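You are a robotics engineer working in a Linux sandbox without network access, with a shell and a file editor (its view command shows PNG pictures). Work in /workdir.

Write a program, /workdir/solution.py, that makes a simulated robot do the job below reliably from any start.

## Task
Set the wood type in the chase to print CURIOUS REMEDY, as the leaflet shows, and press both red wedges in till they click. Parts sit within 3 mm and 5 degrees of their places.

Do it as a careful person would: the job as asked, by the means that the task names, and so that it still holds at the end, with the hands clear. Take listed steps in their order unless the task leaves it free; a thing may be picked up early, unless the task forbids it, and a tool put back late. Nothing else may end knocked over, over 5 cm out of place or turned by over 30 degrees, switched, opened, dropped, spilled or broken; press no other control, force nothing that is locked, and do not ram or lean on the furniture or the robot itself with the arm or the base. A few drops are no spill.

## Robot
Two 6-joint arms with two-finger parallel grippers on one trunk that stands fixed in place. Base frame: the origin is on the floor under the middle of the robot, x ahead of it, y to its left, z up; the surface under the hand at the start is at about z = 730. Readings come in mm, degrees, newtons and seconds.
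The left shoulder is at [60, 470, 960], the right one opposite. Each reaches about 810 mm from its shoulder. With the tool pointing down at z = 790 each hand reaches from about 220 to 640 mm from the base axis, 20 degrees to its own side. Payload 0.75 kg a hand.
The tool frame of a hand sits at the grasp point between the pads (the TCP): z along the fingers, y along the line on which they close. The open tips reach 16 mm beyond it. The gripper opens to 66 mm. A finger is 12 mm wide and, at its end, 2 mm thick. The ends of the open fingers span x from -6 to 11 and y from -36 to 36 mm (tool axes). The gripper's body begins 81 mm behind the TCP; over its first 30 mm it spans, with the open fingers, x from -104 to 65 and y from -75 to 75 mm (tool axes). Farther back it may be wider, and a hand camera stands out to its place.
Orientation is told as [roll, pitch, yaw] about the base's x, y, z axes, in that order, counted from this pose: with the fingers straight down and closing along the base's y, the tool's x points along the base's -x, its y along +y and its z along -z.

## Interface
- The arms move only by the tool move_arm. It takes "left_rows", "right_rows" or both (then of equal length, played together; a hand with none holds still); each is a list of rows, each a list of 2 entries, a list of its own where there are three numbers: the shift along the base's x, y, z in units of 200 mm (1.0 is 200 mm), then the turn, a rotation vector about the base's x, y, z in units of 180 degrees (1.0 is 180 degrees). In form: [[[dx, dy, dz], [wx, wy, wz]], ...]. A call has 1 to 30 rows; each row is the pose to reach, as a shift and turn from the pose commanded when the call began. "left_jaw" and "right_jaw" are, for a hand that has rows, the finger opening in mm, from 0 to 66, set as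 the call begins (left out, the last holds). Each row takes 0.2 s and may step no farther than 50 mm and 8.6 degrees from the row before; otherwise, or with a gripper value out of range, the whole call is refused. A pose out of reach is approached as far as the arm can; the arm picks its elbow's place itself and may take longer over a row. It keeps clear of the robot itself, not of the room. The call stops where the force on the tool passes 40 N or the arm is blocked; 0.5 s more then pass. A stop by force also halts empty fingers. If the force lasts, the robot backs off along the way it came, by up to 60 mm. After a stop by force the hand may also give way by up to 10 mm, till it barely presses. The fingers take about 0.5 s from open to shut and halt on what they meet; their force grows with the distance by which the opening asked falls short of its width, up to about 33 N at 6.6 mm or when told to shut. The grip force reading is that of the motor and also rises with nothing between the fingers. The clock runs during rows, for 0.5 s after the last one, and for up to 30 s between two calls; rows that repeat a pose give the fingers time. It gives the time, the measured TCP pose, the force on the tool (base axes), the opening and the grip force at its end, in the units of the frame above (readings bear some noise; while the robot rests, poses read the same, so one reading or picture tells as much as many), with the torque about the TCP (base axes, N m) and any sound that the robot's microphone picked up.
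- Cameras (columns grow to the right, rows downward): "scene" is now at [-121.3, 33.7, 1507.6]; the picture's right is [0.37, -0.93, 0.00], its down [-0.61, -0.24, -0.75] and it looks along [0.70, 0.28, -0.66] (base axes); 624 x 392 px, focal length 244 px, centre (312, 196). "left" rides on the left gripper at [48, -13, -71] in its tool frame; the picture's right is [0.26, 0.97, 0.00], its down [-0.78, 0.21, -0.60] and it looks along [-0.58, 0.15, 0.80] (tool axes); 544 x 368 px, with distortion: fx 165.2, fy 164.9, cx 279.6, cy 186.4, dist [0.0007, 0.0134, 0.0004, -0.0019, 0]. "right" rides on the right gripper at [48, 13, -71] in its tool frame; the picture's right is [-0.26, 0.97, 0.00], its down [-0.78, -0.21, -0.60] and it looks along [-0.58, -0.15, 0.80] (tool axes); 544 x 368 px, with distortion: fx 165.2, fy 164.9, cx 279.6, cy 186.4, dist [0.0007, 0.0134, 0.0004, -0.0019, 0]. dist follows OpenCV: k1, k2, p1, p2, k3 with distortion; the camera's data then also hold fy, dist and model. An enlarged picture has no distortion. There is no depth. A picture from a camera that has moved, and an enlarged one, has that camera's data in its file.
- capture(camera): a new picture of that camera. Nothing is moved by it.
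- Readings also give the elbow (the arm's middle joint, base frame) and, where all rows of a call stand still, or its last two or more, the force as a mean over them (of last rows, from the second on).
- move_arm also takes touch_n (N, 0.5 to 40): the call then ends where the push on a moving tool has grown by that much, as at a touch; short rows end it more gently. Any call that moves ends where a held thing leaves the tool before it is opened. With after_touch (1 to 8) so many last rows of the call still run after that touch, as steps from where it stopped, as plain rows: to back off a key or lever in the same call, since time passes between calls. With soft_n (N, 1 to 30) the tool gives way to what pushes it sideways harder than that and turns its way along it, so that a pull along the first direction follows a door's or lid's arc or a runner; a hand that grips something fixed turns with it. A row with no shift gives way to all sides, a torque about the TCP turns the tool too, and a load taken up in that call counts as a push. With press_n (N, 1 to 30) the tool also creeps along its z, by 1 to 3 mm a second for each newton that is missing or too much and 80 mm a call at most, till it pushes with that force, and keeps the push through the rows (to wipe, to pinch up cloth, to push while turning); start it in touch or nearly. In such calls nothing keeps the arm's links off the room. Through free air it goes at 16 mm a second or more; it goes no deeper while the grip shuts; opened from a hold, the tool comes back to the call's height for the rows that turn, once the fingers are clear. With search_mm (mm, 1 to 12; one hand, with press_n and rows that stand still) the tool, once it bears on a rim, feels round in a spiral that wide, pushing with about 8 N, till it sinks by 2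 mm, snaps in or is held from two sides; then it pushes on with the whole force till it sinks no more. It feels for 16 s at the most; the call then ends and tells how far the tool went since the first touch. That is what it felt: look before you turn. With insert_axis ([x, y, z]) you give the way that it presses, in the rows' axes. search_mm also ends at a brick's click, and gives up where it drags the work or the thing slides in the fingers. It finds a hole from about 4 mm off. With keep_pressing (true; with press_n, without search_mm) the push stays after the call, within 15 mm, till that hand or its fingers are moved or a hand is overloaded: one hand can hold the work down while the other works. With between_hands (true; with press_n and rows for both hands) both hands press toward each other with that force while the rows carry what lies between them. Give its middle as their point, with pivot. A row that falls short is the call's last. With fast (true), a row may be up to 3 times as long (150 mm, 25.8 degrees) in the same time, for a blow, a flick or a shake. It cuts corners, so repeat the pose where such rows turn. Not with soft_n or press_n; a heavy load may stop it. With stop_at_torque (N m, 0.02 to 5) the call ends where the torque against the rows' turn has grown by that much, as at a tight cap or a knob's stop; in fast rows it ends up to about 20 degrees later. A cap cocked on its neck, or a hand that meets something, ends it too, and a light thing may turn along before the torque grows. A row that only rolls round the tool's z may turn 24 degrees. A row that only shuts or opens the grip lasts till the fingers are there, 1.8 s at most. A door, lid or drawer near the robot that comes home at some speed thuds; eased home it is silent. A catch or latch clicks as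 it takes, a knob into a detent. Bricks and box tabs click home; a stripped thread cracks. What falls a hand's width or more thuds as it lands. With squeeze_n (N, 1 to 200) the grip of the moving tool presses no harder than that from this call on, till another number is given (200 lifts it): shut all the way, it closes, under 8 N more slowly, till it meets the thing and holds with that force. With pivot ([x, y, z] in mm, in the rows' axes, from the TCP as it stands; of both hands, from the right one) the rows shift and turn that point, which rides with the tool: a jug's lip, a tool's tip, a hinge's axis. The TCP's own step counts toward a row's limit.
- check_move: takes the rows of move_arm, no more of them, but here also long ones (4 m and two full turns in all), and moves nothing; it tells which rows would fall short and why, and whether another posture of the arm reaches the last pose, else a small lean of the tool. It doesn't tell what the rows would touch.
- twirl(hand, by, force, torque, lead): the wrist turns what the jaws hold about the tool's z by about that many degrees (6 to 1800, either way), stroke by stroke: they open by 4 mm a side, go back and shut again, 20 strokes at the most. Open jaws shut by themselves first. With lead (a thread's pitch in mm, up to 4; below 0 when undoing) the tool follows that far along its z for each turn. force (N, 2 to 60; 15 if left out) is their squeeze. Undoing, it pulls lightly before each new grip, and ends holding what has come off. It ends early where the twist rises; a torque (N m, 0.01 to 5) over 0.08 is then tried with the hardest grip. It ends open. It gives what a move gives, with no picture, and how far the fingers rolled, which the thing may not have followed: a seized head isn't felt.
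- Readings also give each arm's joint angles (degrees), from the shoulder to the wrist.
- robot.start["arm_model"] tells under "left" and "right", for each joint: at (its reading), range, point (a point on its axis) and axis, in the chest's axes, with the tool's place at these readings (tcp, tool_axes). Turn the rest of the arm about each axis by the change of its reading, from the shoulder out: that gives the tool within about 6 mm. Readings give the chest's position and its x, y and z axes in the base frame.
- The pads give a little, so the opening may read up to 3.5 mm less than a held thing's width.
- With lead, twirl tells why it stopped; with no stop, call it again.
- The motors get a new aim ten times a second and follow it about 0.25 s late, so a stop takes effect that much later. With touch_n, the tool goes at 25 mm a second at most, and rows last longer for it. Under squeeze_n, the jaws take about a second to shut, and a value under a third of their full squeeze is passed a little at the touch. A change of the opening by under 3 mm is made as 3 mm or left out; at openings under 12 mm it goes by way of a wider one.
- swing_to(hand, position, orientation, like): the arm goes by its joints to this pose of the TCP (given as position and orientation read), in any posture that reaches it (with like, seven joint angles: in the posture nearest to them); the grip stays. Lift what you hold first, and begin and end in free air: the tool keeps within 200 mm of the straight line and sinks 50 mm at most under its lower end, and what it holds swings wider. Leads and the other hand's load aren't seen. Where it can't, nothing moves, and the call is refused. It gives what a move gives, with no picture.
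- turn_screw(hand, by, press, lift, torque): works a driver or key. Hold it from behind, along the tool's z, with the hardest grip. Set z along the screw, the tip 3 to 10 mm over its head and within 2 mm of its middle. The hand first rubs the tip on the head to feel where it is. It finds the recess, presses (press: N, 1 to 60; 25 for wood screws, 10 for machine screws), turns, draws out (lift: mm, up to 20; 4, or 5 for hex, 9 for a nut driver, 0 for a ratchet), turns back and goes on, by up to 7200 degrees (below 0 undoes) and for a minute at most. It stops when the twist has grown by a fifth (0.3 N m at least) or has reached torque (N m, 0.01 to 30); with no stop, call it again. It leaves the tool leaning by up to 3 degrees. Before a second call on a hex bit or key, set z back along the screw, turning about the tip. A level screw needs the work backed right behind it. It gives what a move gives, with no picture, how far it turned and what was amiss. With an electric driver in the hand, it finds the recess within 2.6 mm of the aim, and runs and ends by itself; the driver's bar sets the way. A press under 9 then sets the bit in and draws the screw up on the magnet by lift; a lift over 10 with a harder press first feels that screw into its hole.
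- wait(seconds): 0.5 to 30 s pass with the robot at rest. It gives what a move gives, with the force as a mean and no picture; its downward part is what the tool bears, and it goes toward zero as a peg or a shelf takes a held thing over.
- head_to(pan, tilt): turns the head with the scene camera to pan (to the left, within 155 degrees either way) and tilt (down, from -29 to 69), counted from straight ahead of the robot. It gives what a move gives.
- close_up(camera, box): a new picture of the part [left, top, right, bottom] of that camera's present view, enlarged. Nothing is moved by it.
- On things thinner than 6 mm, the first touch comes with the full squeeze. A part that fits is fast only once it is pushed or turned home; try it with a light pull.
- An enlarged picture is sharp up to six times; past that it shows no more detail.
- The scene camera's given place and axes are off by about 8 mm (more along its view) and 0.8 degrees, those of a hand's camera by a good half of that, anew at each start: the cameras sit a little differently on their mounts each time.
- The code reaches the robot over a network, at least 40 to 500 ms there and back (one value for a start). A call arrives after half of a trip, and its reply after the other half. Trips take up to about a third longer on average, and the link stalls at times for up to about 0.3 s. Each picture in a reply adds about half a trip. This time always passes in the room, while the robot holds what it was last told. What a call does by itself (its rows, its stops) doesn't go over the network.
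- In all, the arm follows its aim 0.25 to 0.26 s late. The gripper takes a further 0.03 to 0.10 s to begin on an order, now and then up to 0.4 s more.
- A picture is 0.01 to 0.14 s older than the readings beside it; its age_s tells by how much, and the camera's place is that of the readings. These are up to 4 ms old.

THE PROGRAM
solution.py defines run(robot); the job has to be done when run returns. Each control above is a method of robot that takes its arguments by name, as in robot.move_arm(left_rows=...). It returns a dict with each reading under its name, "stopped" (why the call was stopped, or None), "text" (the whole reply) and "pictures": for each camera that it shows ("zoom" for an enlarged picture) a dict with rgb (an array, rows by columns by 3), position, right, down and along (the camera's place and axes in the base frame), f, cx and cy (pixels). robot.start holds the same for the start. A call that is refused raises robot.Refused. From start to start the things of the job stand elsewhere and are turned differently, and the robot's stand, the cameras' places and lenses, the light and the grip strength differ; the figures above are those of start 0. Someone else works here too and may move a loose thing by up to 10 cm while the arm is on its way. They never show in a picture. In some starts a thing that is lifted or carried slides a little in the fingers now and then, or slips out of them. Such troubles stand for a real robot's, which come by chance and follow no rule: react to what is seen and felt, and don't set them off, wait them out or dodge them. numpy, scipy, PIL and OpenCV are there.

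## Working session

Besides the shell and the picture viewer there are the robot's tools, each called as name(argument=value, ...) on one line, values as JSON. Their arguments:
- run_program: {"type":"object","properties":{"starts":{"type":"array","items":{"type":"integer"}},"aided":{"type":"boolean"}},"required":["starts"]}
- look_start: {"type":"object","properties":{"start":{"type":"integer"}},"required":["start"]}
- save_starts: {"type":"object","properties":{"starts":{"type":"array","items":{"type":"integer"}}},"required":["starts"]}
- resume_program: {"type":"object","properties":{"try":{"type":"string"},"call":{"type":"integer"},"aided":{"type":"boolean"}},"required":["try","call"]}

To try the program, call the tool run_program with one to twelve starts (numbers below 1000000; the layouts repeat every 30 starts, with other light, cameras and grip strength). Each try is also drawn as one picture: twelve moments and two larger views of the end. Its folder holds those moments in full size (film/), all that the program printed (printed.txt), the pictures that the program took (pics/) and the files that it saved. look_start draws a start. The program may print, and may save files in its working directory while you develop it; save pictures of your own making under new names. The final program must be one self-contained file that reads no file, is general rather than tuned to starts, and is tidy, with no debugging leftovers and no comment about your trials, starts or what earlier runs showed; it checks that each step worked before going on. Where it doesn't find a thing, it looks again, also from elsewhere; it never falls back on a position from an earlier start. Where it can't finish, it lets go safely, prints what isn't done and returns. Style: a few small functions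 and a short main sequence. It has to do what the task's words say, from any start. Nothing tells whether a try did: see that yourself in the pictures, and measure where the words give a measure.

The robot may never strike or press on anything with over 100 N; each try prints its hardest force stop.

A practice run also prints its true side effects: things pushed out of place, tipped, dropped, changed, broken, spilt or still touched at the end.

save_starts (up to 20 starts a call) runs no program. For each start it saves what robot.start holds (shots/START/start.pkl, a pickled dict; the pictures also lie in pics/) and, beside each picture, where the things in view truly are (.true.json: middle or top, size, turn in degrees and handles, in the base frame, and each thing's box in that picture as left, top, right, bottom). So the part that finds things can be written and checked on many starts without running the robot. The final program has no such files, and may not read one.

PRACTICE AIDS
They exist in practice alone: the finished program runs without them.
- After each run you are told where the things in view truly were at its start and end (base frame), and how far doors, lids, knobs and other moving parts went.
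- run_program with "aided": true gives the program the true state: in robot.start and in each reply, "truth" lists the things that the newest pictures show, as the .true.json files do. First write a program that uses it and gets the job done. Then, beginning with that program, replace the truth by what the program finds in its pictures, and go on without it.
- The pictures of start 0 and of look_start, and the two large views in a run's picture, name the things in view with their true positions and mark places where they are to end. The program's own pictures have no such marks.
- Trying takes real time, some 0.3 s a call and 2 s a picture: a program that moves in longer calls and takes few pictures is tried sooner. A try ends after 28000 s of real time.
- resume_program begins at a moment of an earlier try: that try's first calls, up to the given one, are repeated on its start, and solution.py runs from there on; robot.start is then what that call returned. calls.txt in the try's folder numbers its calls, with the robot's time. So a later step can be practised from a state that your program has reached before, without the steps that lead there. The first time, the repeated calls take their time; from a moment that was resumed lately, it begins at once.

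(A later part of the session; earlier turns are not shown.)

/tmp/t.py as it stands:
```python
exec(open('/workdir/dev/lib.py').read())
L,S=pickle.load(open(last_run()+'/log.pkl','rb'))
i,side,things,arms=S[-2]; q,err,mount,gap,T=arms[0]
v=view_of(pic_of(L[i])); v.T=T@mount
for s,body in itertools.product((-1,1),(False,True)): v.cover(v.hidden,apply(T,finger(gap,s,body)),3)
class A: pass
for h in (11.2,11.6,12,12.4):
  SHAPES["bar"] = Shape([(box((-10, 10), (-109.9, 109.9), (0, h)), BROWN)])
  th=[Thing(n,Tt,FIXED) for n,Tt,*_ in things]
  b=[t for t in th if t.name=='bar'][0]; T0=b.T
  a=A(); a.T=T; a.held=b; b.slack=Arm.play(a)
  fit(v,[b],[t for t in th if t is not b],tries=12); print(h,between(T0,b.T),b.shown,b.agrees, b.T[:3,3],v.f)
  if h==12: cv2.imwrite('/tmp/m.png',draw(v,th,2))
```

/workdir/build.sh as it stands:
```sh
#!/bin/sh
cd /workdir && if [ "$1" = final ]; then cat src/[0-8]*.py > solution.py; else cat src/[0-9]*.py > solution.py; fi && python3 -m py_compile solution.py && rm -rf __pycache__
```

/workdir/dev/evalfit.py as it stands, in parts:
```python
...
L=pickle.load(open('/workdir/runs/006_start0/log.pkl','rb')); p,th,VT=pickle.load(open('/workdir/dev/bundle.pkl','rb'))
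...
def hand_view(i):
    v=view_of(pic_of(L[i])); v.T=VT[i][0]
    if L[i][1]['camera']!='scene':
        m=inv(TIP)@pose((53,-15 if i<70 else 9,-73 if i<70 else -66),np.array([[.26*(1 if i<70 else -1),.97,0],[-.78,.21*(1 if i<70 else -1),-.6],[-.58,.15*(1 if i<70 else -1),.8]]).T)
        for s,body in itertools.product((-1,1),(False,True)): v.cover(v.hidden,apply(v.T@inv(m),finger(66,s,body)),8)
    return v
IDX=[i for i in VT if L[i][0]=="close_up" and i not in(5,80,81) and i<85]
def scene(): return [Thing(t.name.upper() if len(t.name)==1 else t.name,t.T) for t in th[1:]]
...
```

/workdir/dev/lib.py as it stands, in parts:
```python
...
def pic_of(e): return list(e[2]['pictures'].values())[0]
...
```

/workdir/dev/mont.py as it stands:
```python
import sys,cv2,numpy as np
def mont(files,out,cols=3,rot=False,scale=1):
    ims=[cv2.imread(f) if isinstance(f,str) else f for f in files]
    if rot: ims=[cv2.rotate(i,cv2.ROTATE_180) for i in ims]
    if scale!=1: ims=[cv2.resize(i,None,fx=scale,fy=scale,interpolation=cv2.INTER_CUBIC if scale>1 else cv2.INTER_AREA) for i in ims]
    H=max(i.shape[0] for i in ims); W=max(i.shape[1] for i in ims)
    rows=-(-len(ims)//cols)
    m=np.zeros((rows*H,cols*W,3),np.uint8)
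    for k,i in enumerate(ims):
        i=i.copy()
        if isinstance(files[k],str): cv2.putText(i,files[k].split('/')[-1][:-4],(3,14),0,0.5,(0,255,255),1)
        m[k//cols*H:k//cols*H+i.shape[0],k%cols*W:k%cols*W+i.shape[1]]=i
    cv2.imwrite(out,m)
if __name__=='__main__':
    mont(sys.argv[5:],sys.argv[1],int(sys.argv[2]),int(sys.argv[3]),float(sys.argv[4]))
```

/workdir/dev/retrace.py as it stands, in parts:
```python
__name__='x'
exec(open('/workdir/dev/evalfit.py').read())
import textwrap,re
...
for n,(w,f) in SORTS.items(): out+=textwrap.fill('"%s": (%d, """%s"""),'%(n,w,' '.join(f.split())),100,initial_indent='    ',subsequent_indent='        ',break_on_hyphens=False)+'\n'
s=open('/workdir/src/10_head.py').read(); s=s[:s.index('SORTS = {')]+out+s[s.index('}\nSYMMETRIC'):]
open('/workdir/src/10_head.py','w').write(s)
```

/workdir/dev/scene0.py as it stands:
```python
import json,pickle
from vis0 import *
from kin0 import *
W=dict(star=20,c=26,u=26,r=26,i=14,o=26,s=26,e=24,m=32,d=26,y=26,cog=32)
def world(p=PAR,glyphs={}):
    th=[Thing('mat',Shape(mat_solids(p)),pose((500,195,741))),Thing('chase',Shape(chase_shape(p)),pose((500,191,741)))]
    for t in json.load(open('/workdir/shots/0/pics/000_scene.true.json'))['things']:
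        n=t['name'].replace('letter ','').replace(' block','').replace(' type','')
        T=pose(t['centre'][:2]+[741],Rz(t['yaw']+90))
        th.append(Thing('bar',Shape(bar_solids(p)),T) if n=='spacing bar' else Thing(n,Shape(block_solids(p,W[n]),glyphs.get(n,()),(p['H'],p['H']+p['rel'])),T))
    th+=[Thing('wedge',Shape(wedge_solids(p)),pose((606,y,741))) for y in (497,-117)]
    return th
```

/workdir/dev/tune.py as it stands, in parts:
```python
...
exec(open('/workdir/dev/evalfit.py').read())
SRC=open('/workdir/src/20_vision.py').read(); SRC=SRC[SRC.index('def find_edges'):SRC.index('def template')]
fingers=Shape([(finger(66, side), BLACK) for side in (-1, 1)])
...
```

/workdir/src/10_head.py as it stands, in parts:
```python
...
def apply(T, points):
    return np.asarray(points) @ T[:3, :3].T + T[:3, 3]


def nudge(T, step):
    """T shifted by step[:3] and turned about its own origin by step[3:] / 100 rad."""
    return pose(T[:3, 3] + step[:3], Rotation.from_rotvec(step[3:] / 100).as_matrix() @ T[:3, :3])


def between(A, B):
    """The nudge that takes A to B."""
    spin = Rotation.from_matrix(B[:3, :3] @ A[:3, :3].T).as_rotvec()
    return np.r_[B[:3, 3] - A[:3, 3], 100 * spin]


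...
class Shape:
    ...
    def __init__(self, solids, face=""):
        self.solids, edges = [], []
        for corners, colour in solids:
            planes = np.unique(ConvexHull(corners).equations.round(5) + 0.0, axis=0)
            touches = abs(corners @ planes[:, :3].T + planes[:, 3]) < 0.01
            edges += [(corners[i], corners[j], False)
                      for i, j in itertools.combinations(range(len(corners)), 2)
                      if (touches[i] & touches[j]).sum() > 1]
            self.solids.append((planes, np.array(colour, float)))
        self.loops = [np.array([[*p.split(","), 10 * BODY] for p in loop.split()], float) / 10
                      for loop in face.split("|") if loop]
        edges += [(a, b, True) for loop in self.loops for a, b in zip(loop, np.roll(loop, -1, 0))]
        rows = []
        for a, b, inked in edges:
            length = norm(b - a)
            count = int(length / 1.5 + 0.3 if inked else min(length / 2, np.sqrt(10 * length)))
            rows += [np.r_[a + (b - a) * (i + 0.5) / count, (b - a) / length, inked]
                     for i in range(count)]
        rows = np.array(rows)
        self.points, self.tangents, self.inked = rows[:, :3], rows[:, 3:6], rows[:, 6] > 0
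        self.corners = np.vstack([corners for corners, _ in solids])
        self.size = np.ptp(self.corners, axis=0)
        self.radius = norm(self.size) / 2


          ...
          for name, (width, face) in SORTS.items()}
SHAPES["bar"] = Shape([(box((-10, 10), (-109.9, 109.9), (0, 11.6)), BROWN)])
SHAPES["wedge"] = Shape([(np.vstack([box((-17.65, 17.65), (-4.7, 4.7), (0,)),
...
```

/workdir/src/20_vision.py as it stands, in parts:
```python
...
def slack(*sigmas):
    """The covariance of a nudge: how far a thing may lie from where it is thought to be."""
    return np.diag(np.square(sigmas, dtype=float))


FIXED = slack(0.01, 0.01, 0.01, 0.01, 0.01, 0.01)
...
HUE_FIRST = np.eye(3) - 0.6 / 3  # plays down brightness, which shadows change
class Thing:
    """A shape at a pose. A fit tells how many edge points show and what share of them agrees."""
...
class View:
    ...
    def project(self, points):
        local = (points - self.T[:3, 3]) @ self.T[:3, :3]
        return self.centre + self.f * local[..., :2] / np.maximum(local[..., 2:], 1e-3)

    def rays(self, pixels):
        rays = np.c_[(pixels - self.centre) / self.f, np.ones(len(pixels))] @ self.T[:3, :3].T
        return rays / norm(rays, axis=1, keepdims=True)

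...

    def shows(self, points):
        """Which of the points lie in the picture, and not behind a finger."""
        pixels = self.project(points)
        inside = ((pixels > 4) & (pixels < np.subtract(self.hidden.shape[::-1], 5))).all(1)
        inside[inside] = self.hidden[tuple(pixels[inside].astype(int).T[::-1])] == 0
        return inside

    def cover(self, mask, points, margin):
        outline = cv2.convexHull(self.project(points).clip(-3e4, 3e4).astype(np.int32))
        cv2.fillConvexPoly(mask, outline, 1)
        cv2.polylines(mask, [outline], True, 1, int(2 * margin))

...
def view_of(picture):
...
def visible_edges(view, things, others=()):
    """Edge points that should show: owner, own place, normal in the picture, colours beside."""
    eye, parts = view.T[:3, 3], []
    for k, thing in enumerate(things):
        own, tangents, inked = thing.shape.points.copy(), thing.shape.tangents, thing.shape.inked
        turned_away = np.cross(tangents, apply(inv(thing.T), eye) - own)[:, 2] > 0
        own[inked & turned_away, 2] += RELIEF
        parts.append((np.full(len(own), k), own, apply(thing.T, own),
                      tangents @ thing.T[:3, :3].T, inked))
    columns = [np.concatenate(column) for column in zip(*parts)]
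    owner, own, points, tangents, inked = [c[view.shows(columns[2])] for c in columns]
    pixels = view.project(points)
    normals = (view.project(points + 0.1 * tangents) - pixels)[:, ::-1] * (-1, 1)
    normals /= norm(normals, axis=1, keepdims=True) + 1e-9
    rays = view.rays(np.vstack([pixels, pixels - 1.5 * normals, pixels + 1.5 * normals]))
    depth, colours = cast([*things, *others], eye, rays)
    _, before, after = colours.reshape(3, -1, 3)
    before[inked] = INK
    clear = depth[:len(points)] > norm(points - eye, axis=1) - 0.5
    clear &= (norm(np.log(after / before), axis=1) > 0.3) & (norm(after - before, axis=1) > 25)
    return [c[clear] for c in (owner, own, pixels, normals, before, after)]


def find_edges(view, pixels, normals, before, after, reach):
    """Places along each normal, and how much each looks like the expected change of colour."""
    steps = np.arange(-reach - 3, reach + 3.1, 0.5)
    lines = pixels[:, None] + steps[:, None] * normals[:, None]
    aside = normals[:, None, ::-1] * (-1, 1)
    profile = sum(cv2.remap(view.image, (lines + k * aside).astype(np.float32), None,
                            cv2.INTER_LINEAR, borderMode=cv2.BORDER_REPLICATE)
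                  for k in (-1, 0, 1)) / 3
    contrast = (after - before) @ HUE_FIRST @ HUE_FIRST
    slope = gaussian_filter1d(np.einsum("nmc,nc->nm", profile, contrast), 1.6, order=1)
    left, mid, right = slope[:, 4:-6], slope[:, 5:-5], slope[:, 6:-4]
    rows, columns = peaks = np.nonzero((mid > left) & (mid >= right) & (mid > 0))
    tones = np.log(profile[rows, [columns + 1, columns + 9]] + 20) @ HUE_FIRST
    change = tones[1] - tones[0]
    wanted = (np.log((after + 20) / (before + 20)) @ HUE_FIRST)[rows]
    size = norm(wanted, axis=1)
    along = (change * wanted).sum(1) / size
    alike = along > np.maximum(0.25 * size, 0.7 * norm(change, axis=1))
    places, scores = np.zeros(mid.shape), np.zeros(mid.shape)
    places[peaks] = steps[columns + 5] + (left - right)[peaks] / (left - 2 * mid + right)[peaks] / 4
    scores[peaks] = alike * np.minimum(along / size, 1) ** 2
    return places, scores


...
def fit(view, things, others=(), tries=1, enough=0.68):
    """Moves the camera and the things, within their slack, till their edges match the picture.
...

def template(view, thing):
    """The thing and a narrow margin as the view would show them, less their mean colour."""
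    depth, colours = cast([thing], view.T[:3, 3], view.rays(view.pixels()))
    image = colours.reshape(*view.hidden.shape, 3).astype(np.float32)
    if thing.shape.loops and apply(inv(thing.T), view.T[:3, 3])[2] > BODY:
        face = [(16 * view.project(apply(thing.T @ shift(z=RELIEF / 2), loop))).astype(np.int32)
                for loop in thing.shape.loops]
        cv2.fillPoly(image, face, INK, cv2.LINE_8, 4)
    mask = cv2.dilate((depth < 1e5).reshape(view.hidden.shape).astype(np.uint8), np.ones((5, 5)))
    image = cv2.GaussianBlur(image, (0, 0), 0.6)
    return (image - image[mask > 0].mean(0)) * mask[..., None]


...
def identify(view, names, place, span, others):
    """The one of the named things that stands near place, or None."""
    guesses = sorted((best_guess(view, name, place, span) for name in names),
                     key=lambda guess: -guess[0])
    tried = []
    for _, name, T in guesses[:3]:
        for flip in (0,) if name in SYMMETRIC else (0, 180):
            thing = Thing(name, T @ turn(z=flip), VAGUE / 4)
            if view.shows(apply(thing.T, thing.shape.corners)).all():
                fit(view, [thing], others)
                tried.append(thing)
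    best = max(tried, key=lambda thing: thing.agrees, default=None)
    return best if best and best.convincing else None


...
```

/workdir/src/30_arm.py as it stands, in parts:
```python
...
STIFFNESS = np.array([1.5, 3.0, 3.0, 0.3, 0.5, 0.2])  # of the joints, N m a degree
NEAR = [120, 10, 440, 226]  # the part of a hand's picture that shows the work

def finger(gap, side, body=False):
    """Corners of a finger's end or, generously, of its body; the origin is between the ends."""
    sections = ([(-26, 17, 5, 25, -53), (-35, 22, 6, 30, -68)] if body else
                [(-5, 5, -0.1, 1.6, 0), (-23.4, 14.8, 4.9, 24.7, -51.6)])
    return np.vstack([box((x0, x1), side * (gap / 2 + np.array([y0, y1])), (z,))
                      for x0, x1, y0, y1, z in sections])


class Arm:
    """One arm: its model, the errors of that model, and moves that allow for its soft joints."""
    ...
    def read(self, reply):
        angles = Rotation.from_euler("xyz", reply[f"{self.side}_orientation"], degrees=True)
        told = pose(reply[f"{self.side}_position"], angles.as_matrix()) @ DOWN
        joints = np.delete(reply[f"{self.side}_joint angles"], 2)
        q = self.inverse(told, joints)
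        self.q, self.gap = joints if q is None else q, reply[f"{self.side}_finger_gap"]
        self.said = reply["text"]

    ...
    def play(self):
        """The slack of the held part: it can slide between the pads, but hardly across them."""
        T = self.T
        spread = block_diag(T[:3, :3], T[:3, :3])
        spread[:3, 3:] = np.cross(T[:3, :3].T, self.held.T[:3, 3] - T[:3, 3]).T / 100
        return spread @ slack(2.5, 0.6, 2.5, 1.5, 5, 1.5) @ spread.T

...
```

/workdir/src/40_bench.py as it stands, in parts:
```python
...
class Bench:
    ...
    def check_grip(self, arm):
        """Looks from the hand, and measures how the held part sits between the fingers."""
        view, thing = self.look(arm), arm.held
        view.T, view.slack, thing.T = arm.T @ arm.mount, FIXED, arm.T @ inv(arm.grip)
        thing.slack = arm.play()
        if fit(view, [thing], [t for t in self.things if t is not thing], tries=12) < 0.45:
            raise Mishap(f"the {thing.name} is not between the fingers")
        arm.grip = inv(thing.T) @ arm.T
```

View /tmp/m.png

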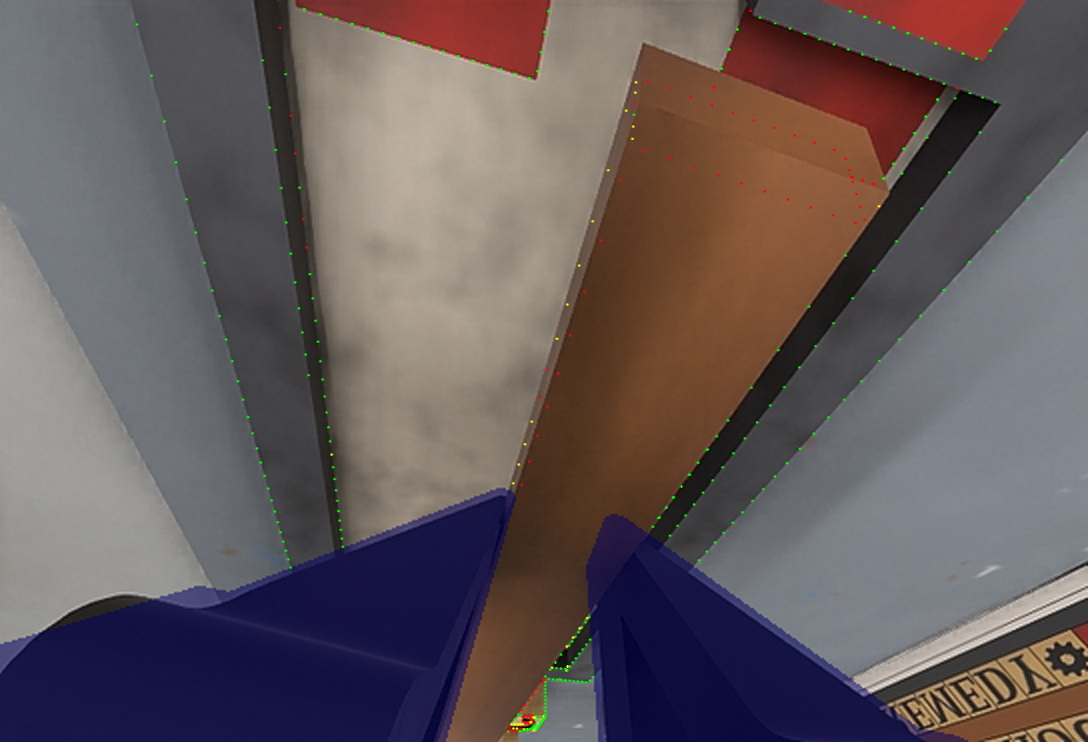

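```bash
cd /workdir; python3 - <<'E'
s=open('src/10_head.py').read()
a=s.index("        rows = []\n        for a, b, inked"); b=s.index("        self.corners = ")
s=s[:a]+'''        counts = [int(norm(b - a)) + 1 for a, b, _ in edges]
        rows = np.array([[*a + (b - a) * (i + 0.5) / count, *(b - a) / count, inked]
                         for (a, b, inked), count in zip(edges, counts) for i in range(count)])
        self.points, self.tangents, self.inked = rows[:, :3], rows[:, 3:6], rows[:, 6] > 0
'''+s[b:]
open('src/10_head.py','w').write(s)
s=open('src/20_vision.py').read()
a=s.index("    columns = [np.concatenate(column)"); b=s.index("    rays = view.rays(np.vstack")
s=s[:a]+'''    owner, own, points, tangents, inked = map(np.concatenate, zip(*parts))
    pixels = view.project(points)
    strides = view.project(points + tangents) - pixels
    evenly = norm(strides, axis=1) > 3.5 * (0.618 * np.arange(len(points)) % 1) + 0.1
    owner, own, points, inked, pixels, strides = [
        c[evenly & view.shows(pixels)] for c in (owner, own, points, inked, pixels, strides)]
    normals = strides[:, ::-1] * (-1, 1) / norm(strides, axis=1, keepdims=True)
'''+s[b:]
s=s.replace('''    def shows(self, points):
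        """Which of the points lie in the picture, and not behind a finger."""
        pixels = self.project(points)
''','''    def shows(self, pixels):
        """Which of the pixels lie in the picture, and not on a finger."""
''')
s=s.replace("view.shows(apply(thing.T, thing.shape.corners))","view.shows(view.project(apply(thing.T, thing.shape.corners)))")
s=s.replace('''        c[evenly & view.shows(pixels)] for c in''','''        c[evenly] for c in''').replace('''% 1) + 0.1
''','''% 1) + 0.1
    evenly &= view.shows(pixels)
''')
open('src/20_vision.py','w').write(s)
E
python3 /tmp/t.py; python3 dev/evalfit.py | head -3
```

```text
11.2 [0.02 0.08 1.28 1.44 0.16 0.95] 186 0.4731182795698925 [505.09 195.73 790.37] 284.5
11.6 [-0.01  0.07  1.03  1.23  0.16  0.84] 187 0.4919786096256685 [505.06 195.72 790.12] 284.5
12 [-0.05  2.21  0.8   1.05  0.13  0.75] 195 0.5230769230769231 [505.02 197.86 789.89] 284.5
12.4 [-0.05  2.07  0.45  0.93  0.11  0.66] 195 0.5128205128205128 [505.02 197.72 789.54] 284.5
0.6 bar 0.44/0.82/0.24; block 0.39/0.84/0.36; chase 0.52/0.75/0.09; h bar 0.94/0.95/0.42; h block 0.73/0.92/0.23; h chase 0.54/0.81/0.59; h wedge 0.75/0.78/0.46; wedge 0.72/0.86/0.12; 0.8611111111111112 0.1731181045373281
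[0.59 0.59 0.67 0.67 0.68 0.73 0.73 0.73 0.74 0.74] [[3.05 0.88]
 [4.44 0.87]
```

View /tmp/m.png

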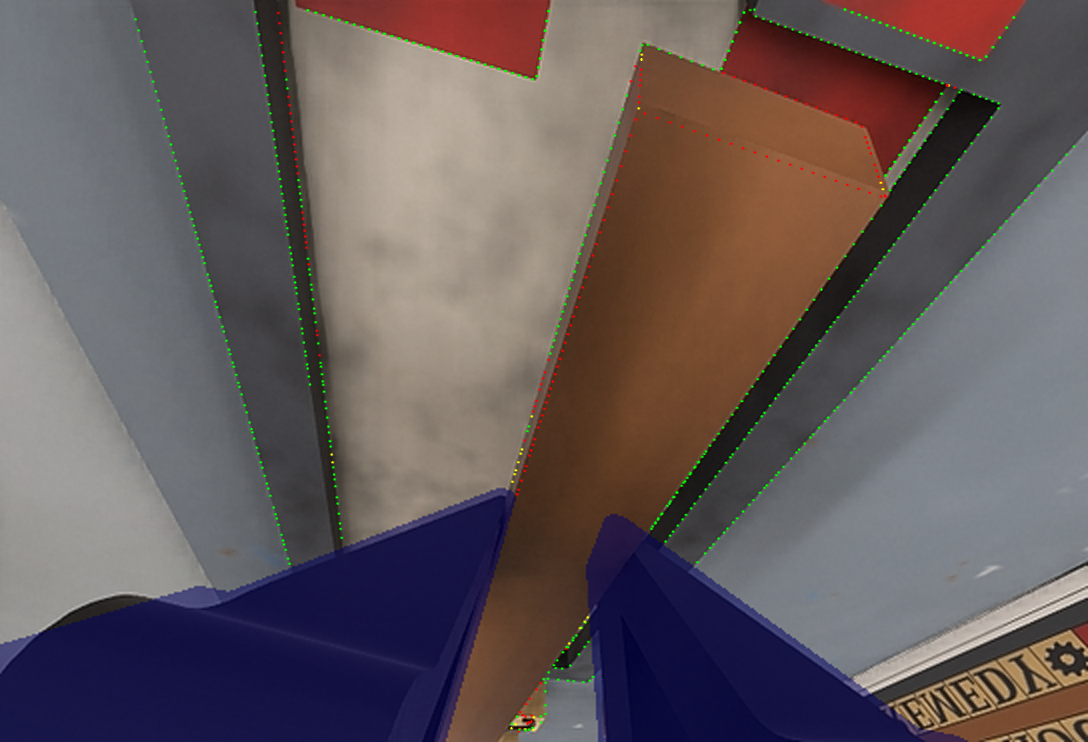

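```bash
cd /workdir; sed -i 's/(-109.9, 109.9), (0, 11.6)/(-109.9, 109.9), (0, 12)/' src/10_head.py; cat > dev/tune.py <<'E'
__name__='x'
exec(open('/workdir/dev/evalfit.py').read())
SRC=open('/workdir/src/20_vision.py').read(); SRC=SRC[SRC.index('def find_edges'):SRC.index('def template')]
HV=[(i,hand_view(i)) for i in IDX if L[i][1]['camera']!='scene']
HELD=[]
class A: pass
for run in ('015_start0','017_start0','018_start0'):
    LL,S=pickle.load(open('/workdir/runs/%s/log.pkl'%run,'rb'))
    for i,side,things,arms in S[:-1]:
        q,err,mount,gap,T=arms[side=='right']
        th=[Thing(n,Tt,FIXED) for n,Tt,*_ in things]; h=min(th[1:],key=lambda t:norm(t.middle-T[:3,3])-45*(t.name=='bar'))
        if abs(gap-h.shape.size[0]+1.2)<1:
            v=view_of(pic_of(LL[i])); v.T=T@mount
            for s,body in itertools.product((-1,1),(False,True)): v.cover(v.hidden,apply(T,finger(gap,s,body)),3)
            a=A(); a.T=T; a.held=h; h.slack=Arm.play(a); o=[t for t in th if t is not h]; fit(v,[h],o,tries=12,enough=.9); HELD.append((v,v.T,h,h.T,o))
def test(tag,*subs):
    src=SRC
    for a,b in subs: assert a in src,a; src=src.replace(a,b)
    exec(src,globals()); rng=np.random.default_rng(0); h=[]; g=defaultdict(list); wrong=[]
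    for i,v in HV:
        for k in range(3):
            v.T=nudge(VT[i][0],rng.normal(size=6)*3); v.slack=slack(*[3]*6); h.append(fit(v,scene()))
        v.T=nudge(VT[i][0],np.array([14,-17,0,0,0,20])); v.slack=slack(*[2]*6); wrong.append(fit(v,scene()))
    for v,VTt,t,T,o in HELD:
        for k in range(6):
            v.T=VTt; t.T=nudge(T,rng.multivariate_normal(np.zeros(6),t.slack)); sh=fit(v,[t],o); g['bar' if t.name=='bar' else 'block'].append((sh,norm(between(T,t.T)[:3])))
    h=np.array(h); print(tag,'world',(h>.55).mean().round(2),np.percentile(h,[10,50]),'wrong',np.percentile(wrong,[50,90]),*['| %s %s off %s'%(k,np.percentile(np.array(x)[:,0],[10,50]),np.percentile(np.array(x)[:,1],[50,90])) for k,x in g.items()],flush=True)
OLD=SRC[SRC.index("    tones = "):SRC.index("    places, scores = np.zeros")]
def V1(k,dirn): return (OLD,'''    tones = np.log(profile[rows, [columns + 1, columns + 9]] + 20) @ HUE_FIRST
    change = tones[1] - tones[0]
    wanted = (np.log((after + 20) / (before + 20)) @ HUE_FIRST)[rows]
    light = wanted.mean(1, keepdims=True)
    doubt = %f * wanted.std(1, keepdims=True)
    wanted = wanted + np.clip(change.mean(1, keepdims=True) - light, -doubt, doubt)
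    size = norm(wanted, axis=1)
    along = (change * wanted).sum(1) / size
    alike = along > np.maximum(0.25 * size, %f * norm(change, axis=1))
'''%(k,dirn))
if sys.argv[1]=='0':
    test('base'); test('V1 .7 .75',V1(.7,.75)); test('V1 1 .8',V1(1,.8))
else:
    test('V1 .5 .7',V1(.5,.7)); test('V1 1 .7',V1(1,.7)); test('V1 1.5 .85',V1(1.5,.85))
E
export OMP_NUM_THREADS=1; python3 dev/tune.py 0 & python3 dev/tune.py 1; wait
```

```text
base world 0.38 [0.04 0.28] wrong [0.02 0.05] | bar [0.14 0.44] off [2.65 4.48] | block [0.53 0.69] off [0.42 1.69]
V1 .5 .7 world 0.38 [0.08 0.35] wrong [0.03 0.05] | bar [0.28 0.65] off [2.38 4.79] | block [0.58 0.76] off [0.33 1.31]
V1 .7 .75 world 0.36 [0.08 0.3 ] wrong [0.03 0.05] | bar [0.27 0.59] off [2.45 4.73] | block [0.59 0.76] off [0.35 1.16]
V1 1 .7 world 0.36 [0.04 0.3 ] wrong [0.03 0.07] | bar [0.31 0.63] off [2.43 4.84] | block [0.6  0.77] off [0.33 0.91]
V1 1 .8 world 0.35 [0.05 0.3 ] wrong [0.03 0.05] | bar [0.3  0.56] off [2.43 4.53] | block [0.59 0.76] off [0.39 1.  ]
V1 1.5 .85 world 0.33 [0.05 0.28] wrong [0.03 0.07] | bar [0.27 0.51] off [2.45 4.76] | block [0.6  0.72] off [0.46 1.32]
```

```bash
cd /workdir; python3 - <<'E'
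s=open('dev/tune.py').read()
s=s.replace("th=[Thing(n,Tt,FIXED) for n,Tt,*_ in things]; h=min(th[1:]","tt=[Thing(n,Tt,FIXED) for n,Tt,*_ in things]; h=min(tt[1:]").replace("o=[t for t in th if","o=[t for t in tt if")
s=s.replace("norm(between(T,t.T)[:3])))","norm(between(T,t.T)[:3])));\n            if t.name=='bar' and tag=='V1 1 .7': print(round(sh,2),between(T,t.T))")
s=s[:s.index("if sys.argv[1]")]+'''if sys.argv[1]=='0':
    test('base'); test('V1 .7 .7',V1(.7,.7))
else:
    test('V1 1 .7',V1(1,.7))
'''
open('dev/tune.py','w').write(s)
E
export OMP_NUM_THREADS=1; python3 dev/tune.py 0 & python3 dev/tune.py 1; wait
```

```text
base world 0.99 [0.7  0.85] wrong [0.03 0.1 ] | bar [0.14 0.44] off [2.65 4.48] | block [0.53 0.69] off [0.42 1.69]
0.21 [-0.54  1.88  1.67 -4.87 -2.21 -2.67]
0.22 [ 0.26  2.15  0.35 -3.13  1.46 -1.53]
0.23 [-0.43  2.75  2.19 -3.53  0.72 -0.93]
0.32 [-0.58  3.83  2.93 -1.53 -0.71  0.65]
0.54 [-1.5   4.08 -1.21  3.34 -1.37 -0.11]
0.49 [-0.44  4.05 -2.6   4.5  -1.41  0.78]
0.68 [ 1.98  2.35 -3.06  2.73 -0.12  1.78]
0.49 [ 0.39 -2.59  0.11 -1.1  -5.71 -0.71]
0.49 [-0.77 -3.73  1.35 -1.53 -0.8  -0.96]
0.59 [ 0.16  2.47  0.01  0.28 -1.04  0.27]
0.7 [ 1.25  2.43 -1.62  1.76  0.    1.35]
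0.65 [-0.33  2.59  0.73 -0.09 -2.41 -0.1 ]
0.62 [-1.11 -0.12  1.67 -2.    1.55 -1.2 ]
0.66 [-0.66 -0.01  0.8  -0.77  2.07 -0.48]
0.54 [-1.43 -4.07  2.42 -1.6   0.32 -0.85]
0.65 [ 0.41  0.03 -0.97  0.87  2.17  0.54]
0.42 [ 0.8  -0.8  -1.2  -1.56 -0.2  -1.  ]
0.64 [-1.9   0.2   3.2  -2.57 -1.32 -1.57]
0.7 [-0.52 -0.04  0.85 -0.68  1.24 -0.35]
0.71 [-0.28 -0.01  0.43 -0.31  0.95 -0.16]
0.47 [-0.99  0.64  2.08 -0.04 -0.32 -0.  ]
0.72 [ 0.62  0.09 -1.09  0.94 -0.51  0.51]
0.71 [-0.39 -0.04  0.59 -0.49  1.3  -0.26]
0.81 [ 1.18  0.16 -2.16  1.79 -1.77  0.87]
0.7 [ 0.63  0.24 -1.21  1.39  1.45  0.89]
0.7 [-1.08  0.    1.45 -1.44  1.49 -0.96]
0.7 [ 0.13  0.08 -0.24  0.26  1.16  0.24]
0.61 [ 0.88  0.3  -1.2   1.78 -1.79  1.05]
0.63 [-0.44  0.21  0.98 -0.34 -1.58 -0.18]
0.58 [-2.19  5.77  3.07 -3.82  0.99 -2.58]
V1 1 .7 world 1.0 [0.74 0.93] wrong [0.04 0.12] | bar [0.31 0.63] off [2.43 4.84] | block [0.6  0.77] off [0.33 0.91]
V1 .7 .7 world 1.0 [0.73 0.94] wrong [0.04 0.12] | bar [0.31 0.66] off [2.43 4.65] | block [0.6  0.77] off [0.35 1.16]
```

```bash
cd /workdir; python3 - <<'E'
s=open('src/20_vision.py').read()
old=s[s.index("    tones = "):s.index("    places, scores = np.zeros")]
s=s.replace(old,'''    change = np.diff(np.log(profile[rows, [columns + 1, columns + 9]] + 20), axis=0)[0] @ HUE_FIRST
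    wanted = (np.log((after + 20) / (before + 20)) @ HUE_FIRST)[rows]
    doubt = 0.8 * wanted.std(1)  # the more the hues differ, the less the brightness matters
    wanted += (change - wanted).mean(1).clip(-doubt, doubt)[:, None]
    size = norm(wanted, axis=1)
    along = (change * wanted).sum(1) / size
    alike = along > np.maximum(0.25 * size, 0.7 * norm(change, axis=1))
''')
open('src/20_vision.py','w').write(s)
E
cat > /tmp/t.py <<'E'
exec(open('/workdir/dev/lib.py').read())
L,S=pickle.load(open('runs/017_start0/log.pkl','rb')); ims=[]
class R: start=L[0][2]
a=Arm(R,'left'); a.mount=S[3][3][0][2]
for i in (0,25-1,79):
    r=L[i][2]; print(i,L[i][0],list(r.get('pictures',{})))
    if 'left' in r.get('pictures',{}):
        v=view_of(r['pictures']['left']); v.T=a.mount
        for s,body in itertools.product((-1,1),(False,True)): v.cover(v.hidden,finger(r['left_finger_gap'],s,body),3)
        im=v.image.astype('u1')[:,:,::-1].copy(); im[v.hidden>0,0]+=80; cv2.rectangle(im,(120,10),(440,226),(0,255,255)); cv2.rectangle(im,(80,0),(480,270),(0,255,0)); ims.append(im)
mont(ims,'/tmp/m.png',2)
E
python3 /tmp/t.py; ls runs/017_start0/pics | head; ls runs/017_start0/film
```

```text
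0 start ['scene', 'right', 'left']
24 move_arm []
79 move_arm []
000_left.json
000_left.png
000_right.json
000_right.png
000_scene.json
000_scene.png
003_zoom.json
003_zoom.png
007_zoom.json
007_zoom.png
00_0s.png
01_12s.png
02_40s.png
03_58s.png
04_69s.png
05_85s.png
06_99s.png
07_122s.png
08_137s.png
09_163s.png
10_184s.png
11_210s.png
```

View /tmp/m.png

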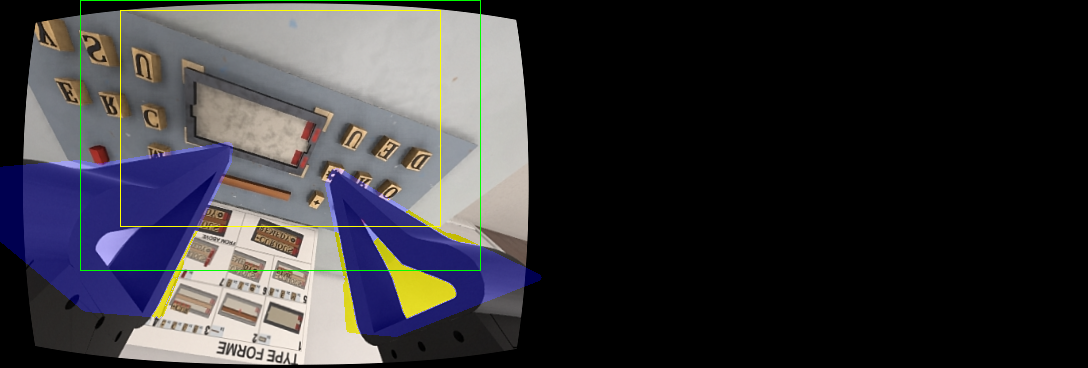

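```bash
cd /workdir; sed -i 's/NEAR = \[120, 10, 440, 226\]/NEAR = [80, 0, 480, 270]/' src/30_arm.py; sed -i 's/tries=12) < 0.45/tries=12) < 0.35/' src/40_bench.py; ./build.sh
```

```text
(no output)
```

run_program(starts=[0], aided=true)

```text
start 0: the program ran to its end; ended at 1034 s after 546 calls; force stops 0; side effects: typ y is still touched; picture: runs/019_start0/film.png
truly, at the start (base frame, mm): spacing bar middle [625.0, 195.0, 747.0], turned -89.0 degrees; star type block middle [606.0, 365.0, 753.0], turned 85.0 degrees; letter c block middle [528.0, 15.0, 753.0], turned -88.0 degrees; letter u block middle [450.0, 15.0, 753.0], turned -92.0 degrees; letter r block middle [528.0, -51.0, 753.0], turned -83.0 degrees; letter i block middle [606.0, 431.0, 753.0], turned -94.0 degrees; letter o block middle [528.0, 497.0, 753.0], turned -97.0 degrees; letter u block middle [450.0, 365.0, 753.0], turned -92.0 degrees; letter s block middle [450.0, -51.0, 753.0], turned 97.0 degrees; letter r block middle [528.0, 431.0, 753.0], turned -84.0 degrees; letter e block middle [450.0, 431.0, 753.0], turned 85.0 degrees; letter m block middle [606.0, 15.0, 753.0], turned -91.0 degrees; letter e block middle [528.0, -117.0, 753.0], turned -83.0 degrees; letter d block middle [450.0, 497.0, 753.0], turned 96.0 degrees; letter y block middle [450.0, -117.0, 753.0], turned -88.0 degrees; cog type block middle [528.0, 365.0, 753.0], turned -88.0 degrees
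truly, at the end (base frame, mm): spacing bar middle [481.0, 175.0, 758.0], turned -99.0 degrees; star type block middle [524.0, 97.0, 759.0], turned 90.0 degrees; letter c block middle [525.0, 120.0, 759.0], turned -90.0 degrees; letter u block middle [524.0, 238.0, 759.0], turned -90.0 degrees; letter r block middle [493.0, 114.0, 760.0], turned -7.0 degrees; letter i block middle [524.0, 192.0, 759.0], turned 90.0 degrees; letter o block middle [524.0, 212.0, 759.0], turned 90.0 degrees; letter u block middle [524.0, 146.0, 759.0], turned -90.0 degrees; letter s block middle [525.0, 264.0, 759.0], turned -90.0 degrees; letter r block middle [524.0, 172.0, 759.0], turned -90.0 degrees; letter e block middle [460.0, 225.0, 772.0], turned -121.0 degrees; letter m block middle [468.0, 279.0, 765.0], turned -90.0 degrees; letter e block middle [439.0, 211.0, 778.0], turned -121.0 degrees; letter d block middle [473.0, 251.0, 769.0], turned -91.0 degrees; letter y block middle [451.0, 193.0, 808.0], turned -90.0 degrees; cog type block middle [528.0, 365.0, 753.0], turned -88.0 degrees
CRASH eturn seat_part(bench, leg, seat, side)
  File "solution.py", line 973, in seat_part
    bench.check_grip(arm)
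    ~~~~~~~~~~~~~~~~^^^^^
  File "solution.py", line 780, in check_grip
    raise Mishap(f"the {thing.name} is not between the fingers")
<run_path>.Mishap: the Y is not between the fingers
```

```bash
cd /workdir; grep -v -E "above|seen|lifted|find|rest|slid|sunk" $(ls -d runs/* | tail -1)/notes.txt
```

```text
   3 fingers 0.90
   6 fingers 0.96
  14 missing []
  14 LEG bar left 2.16 [631.8 206.7 743.2] -> [502.1 200.7 749.1] [ 0.  -0.4 -0.9]
  20 down [ 1.6  0.8 -0.2  0.6 -0.5  0.1]
  23 shut [ 2.8 -1.1  3.  -0.5  0.2 -0.9] 18.80
  26 grip [-0.2 -0.2 -0.7 -0.6 -0.5 -0.4] 0.72
  36 home [-1.6  0.6  1.9 -0.1  0.2 -0.8]
  43 left [-1.  -0.   2.   0.9 -6.1 -1. ] 0.83
  43 LEG star left 0.36 [612.2 377.1 743.2] -> [531.3 107.1 749.1] [-0.  -0.3 -1. ]
  48 down [-2.6  0.6 -2.9  0.   1.6 -0.6]
  53 shut [-2.  -0.5 -0.3 -0.1 -0.4 -0.4] 34.80
  56 grip [ 0.  -1.4 -0.1  1.6 -0.1 -0.2] 0.93
  64 home [-2.4 -0.7  0.7 -0.4  0.7 -0. ]
  71 left [-2.8 -0.3  0.7 -0.1 -1.9  1.1] 0.72
  71 LEG C left 4.06 [536.4  25.6 743.2] -> [531.1 130.1 749.1] [ 0.  -0.5 -0.9]
  76 down [ 0.8  1.1  1.1  0.2 -0.   0.2]
  79 shut [0.2 0.4 1.5 0.2 0.2 0.8] 34.80
  82 grip [-0.  -0.8  1.4 -0.   0.   0.1] 0.77
  90 home [-2.5  0.3  0.2  0.1  0.8  0.1]
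  97 left [-3.  -0.2  0.4  0.7 -1.   0.8] 0.77
  97 LEG U left 0.00 [455.2 374.3 743.2] -> [530.9 156.1 749.1] [ 0.  0. -1.]
 103 down [-0.8 -0.6 -0.6 -0.4  0.4  0. ]
 104 shut [-1.3 -0.9 -0.5 -0.5  0.6  0. ] 34.80
 107 grip [-0.1 -0.6 -0.8 -0.8 -0.1  0.1] 0.83
 118 home [-1.5 -1.   0.2 -0.8  0.8  0.2]
 125 left [-0.8 -0.1  0.9  0.8 -0.8  0.3] 0.84
 125 LEG R left 0.00 [533.1 441.1 743.2] -> [530.6 182.1 749.1] [ 0. -0. -1.]
 127 MISHAP the R is not where it was
 136 LEG R left 0.00 [521.6 414.7 743.2] -> [530.6 182.1 749.1] [-0.  0. -1.]
 143 down [ 1.1  0.   0.1 -0.3 -0.5 -0.1]
 144 shut [ 1.   0.4 -0.4 -0.3 -0.7 -0.4] 34.80
 147 grip [-0.  -0.1  0.2 -0.7 -0.2  0.1] 0.77
 156 home [-0.9 -1.1  1.2 -0.6  0.6 -0. ]
 163 left [-0.8  0.2  1.2  0.8 -0.  -0. ] 0.91
 163 LEG I left 0.00 [610.2 442.3 743.2] -> [530.5 202.1 749.1] [ 0. -0. -1.]
 169 down [-1.3 -0.3 -0.5  0.2  0.3  0.2]
 170 shut [-1.7 -0.  -1.1  0.2  0.7  0.2] 34.80
 174 grip [-0.   0.9 -1.  -1.2  0.2 -0.3] 0.82
 184 home [-1.9 -0.8  0.5 -0.6  0.6  0.3]
 191 left [-1.4  0.2  0.7  0.6 -0.9  0.6] 0.90
 191 LEG O left 0.00 [531.9 507.8 743.2] -> [530.3 222.1 749.1] [ 0. -0. -1.]
 198 down [ 1.1  0.4  0.3  0.2 -0.6  0.3]
 199 shut [ 1.2  0.6  0.   0.2 -0.6  0.2] 34.80
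 204 grip [ 0.1 -0.1  0.4 -0.9  0.1 -0.1] 0.80
 212 home [-0.4 -1.4 -0.  -0.8  0.7  0.5]
 219 left [ 0.1  0.1  0.7 -0.1  0.1  0.6] 0.82
 219 LEG U left 0.28 [458.2  25.2 743.2] -> [530.1 248.1 749.1] [-0.  -0.2 -1. ]
 228 down [ 0.8 -0.5 -1.3  0.  -0.1  0. ]
 230 shut [ 0.5 -1.1  0.1 -0.1  0.1  0. ] 34.80
 233 grip [-0.1 -1.   0.4  0.3  0.3  0.1] 0.82
 242 home [-1.3 -0.4  0.3 -0.6  0.5  0.6]
 249 left [-0.6  0.1  0.4  0.3 -1.6  0.8] 0.82
 249 LEG S left 1.44 [458.8 -40.3 743.2] -> [529.8 274.1 749.1] [ 0.1 -0.5 -0.9]
 254 down [ 0.7  0.6  1.4  0.2 -0.6  0.1]
 257 shut [-0.3 -0.5  2.3 -0.2 -0.2 -0.4] 34.80
 261 grip [-0.   1.   2.5  1.6  0.2 -0.1] 0.67
 270 home [ 0.3 -1.   0.1 -0.2  0.8  0.3]
 277 left [ 0.   0.3  0.8  0.9  0.4 -0.1] 0.94
 277 LEG R right 4.97 [536.9 -39.6 743.2] -> [460.   50.  743.2] [ 0.   0.4 -0.9]
 289 down [-0.4 -0.5 -1.1  0.1 -0.  -0.3]
 290 shut [-0.1 -0.3 -0.9  0.3 -0.1 -0.2] 35.20
 295 put [ 0.6 -0.1  0.   0.2  0.6 -0.3]
 300 LEG R left 0.06 [463.7  52.  743.2] -> [474.5 109.6 749.1] [-0.  -0.1 -1. ]
 310 down [-0.5  0.1 -1.4  0.1  0.   0.1]
 311 shut [-0.8  0.5 -1.7 -0.1  0.   0.1] 34.80
 314 grip [-0.  -0.1 -1.1  0.5  0.2  0.1] 0.72
 329 home [ 8.9 -5.4 18.4 -2.9 -2.3  0.9]
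 336 left [0. 0. 0. 0. 0. 0.] 0.03
 336 LEG E left 0.00 [454.5 441.3 743.2] -> [474.3 134.6 749.1] [-0. -0. -1.]
 341 down [ 2.  -0.3  0.8 -0.2 -0.3  0.3]
 343 shut [ 0.1  0.6 -0.3  0.2  0.1 -0.8] 34.80
 348 grip [-0.  -0.4 -0.5 -1.  -0.1 -0.1] 0.70
 361 home [ 8.6 -3.9 14.1 -2.9 -2.3  1.1]
 368 left [ 0.  0. -0.  0.  0. -0.] 0.12
 368 LEG M left 15.81 [614.9  26.9 743.2] -> [620.  400.  743.2] [ 0.6 -0.3 -0.7]
 374 down [ 0.6  0.1 -0.1  0.1  0.4  0.3]
 375 shut [ 2.2 -0.3  2.4  0.1 -0.3  0.1] 33.20
 381 put [ 4.2  1.   7.3 -0.1 -1.   0.5]
 386 LEG M left 0.00 [624.  398.6 743.2] -> [474.  162.6 749.1] [ 0. -0. -1.]
 393 down [-1.5  1.1 -1.1  0.3  0.5  0.3]
 395 shut [ 1.   0.6 -1.   0.4 -0.6 -0.2] 34.80
 398 grip [-0.1  0.5 -0.3 -0.  -0.2 -0.2] 0.71
 411 home [ 7.1 -3.2 12.4 -2.2 -1.6  0.7]
 418 left [0. 0. 0. 0. 0. 0.] 0.16
 418 LEG E right 3.69 [ 537.5 -105.3  743.2] -> [460.  -25.  743.2] [-0.   0.1 -1. ]
 427 down [-1.5 -0.3 -3.6 -0.5  0.7 -0.2]
 430 shut [-0.2 -0.5  0.5 -0.1  0.1  0.1] 34.80
 435 put [-0.1 -0.6 -0.7  0.2 -0.2 -0.1]
 440 LEG E left 0.65 [460.4 -26.1 743.2] -> [473.8 190.6 749.1] [ 0.2 -0.2 -0.9]
 450 down [ 0.5 -1.   0.7 -0.3 -0.1  0.1]
 451 shut [ 0.2 -0.6  0.4  0.1  0.  -0.1] 34.80
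 454 grip [ 0.  -1.3  1.2 -1.1 -0.1 -0.3] 0.74
 468 home [ 6.9 -2.9 12.7 -1.9 -1.5  2.1]
 475 left [0. 0. 0. 0. 0. 0.] 0.05
 475 LEG D left 0.00 [453.6 507.4 743.2] -> [473.5 215.6 749.1] [-0.  0. -1.]
 481 down [ 1.8 -0.2 -0.3 -0.1 -0.6 -0.5]
 483 shut [-1.3  1.1 -0.5  0.1  0.7  0.8] 34.80
 487 grip [-0.  -1.1 -0.9 -0.4  0.2 -0.4] 0.73
 499 home [ 7.9 -3.  13.7 -2.7 -2.   1.8]
 506 left [ 0.  0. -0. -0. -0. -0.] 0.05
 506 LEG Y right 3.68 [ 459.7 -105.8  743.2] -> [460.  -25.  743.2] [-0.  0. -1.]
 516 down [ 0.2  0.1 -0.9 -0.1 -0.1 -0.1]
 517 shut [-0.1 -0.4 -1.  -0.3  0.  -0.1] 34.80
 524 put [ 1.5  0.1 -0.4  0.1 -0.2 -0.7]
 529 LEG Y left 0.64 [461.4 -24.4 743.2] -> [473.3 241.6 749.1] [ 0.2 -0.2 -0.9]
 540 down [ 0.1  1.1 -1.2  0.1 -0.3 -0. ]
 542 shut [-0.7  0.9 -1.5  0.1 -0.  -0.1] 34.80
Traceback (most recent call last):
  File "solution.py", line 1088, in run
    try: _run(Logged(robot))
         ~~~~^^^^^^^^^^^^^^^
  File "solution.py", line 1055, in run
    set_part(bench, name, bench.chase.T @ seat, side)
    ~~~~~~~~^^^^^^^^^^^^^^^^^^^^^^^^^^^^^^^^^^^^^^^^^
  File "solution.py", line 1042, in set_part
    return seat_part(bench, leg, seat, side)
  File "solution.py", line 973, in seat_part
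    bench.check_grip(arm)
    ~~~~~~~~~~~~~~~~^^^^^
  File "solution.py", line 780, in check_grip
    raise Mishap(f"the {thing.name} is not between the fingers")
<run_path>.Mishap: the Y is not between the fingers

cpu 259
```

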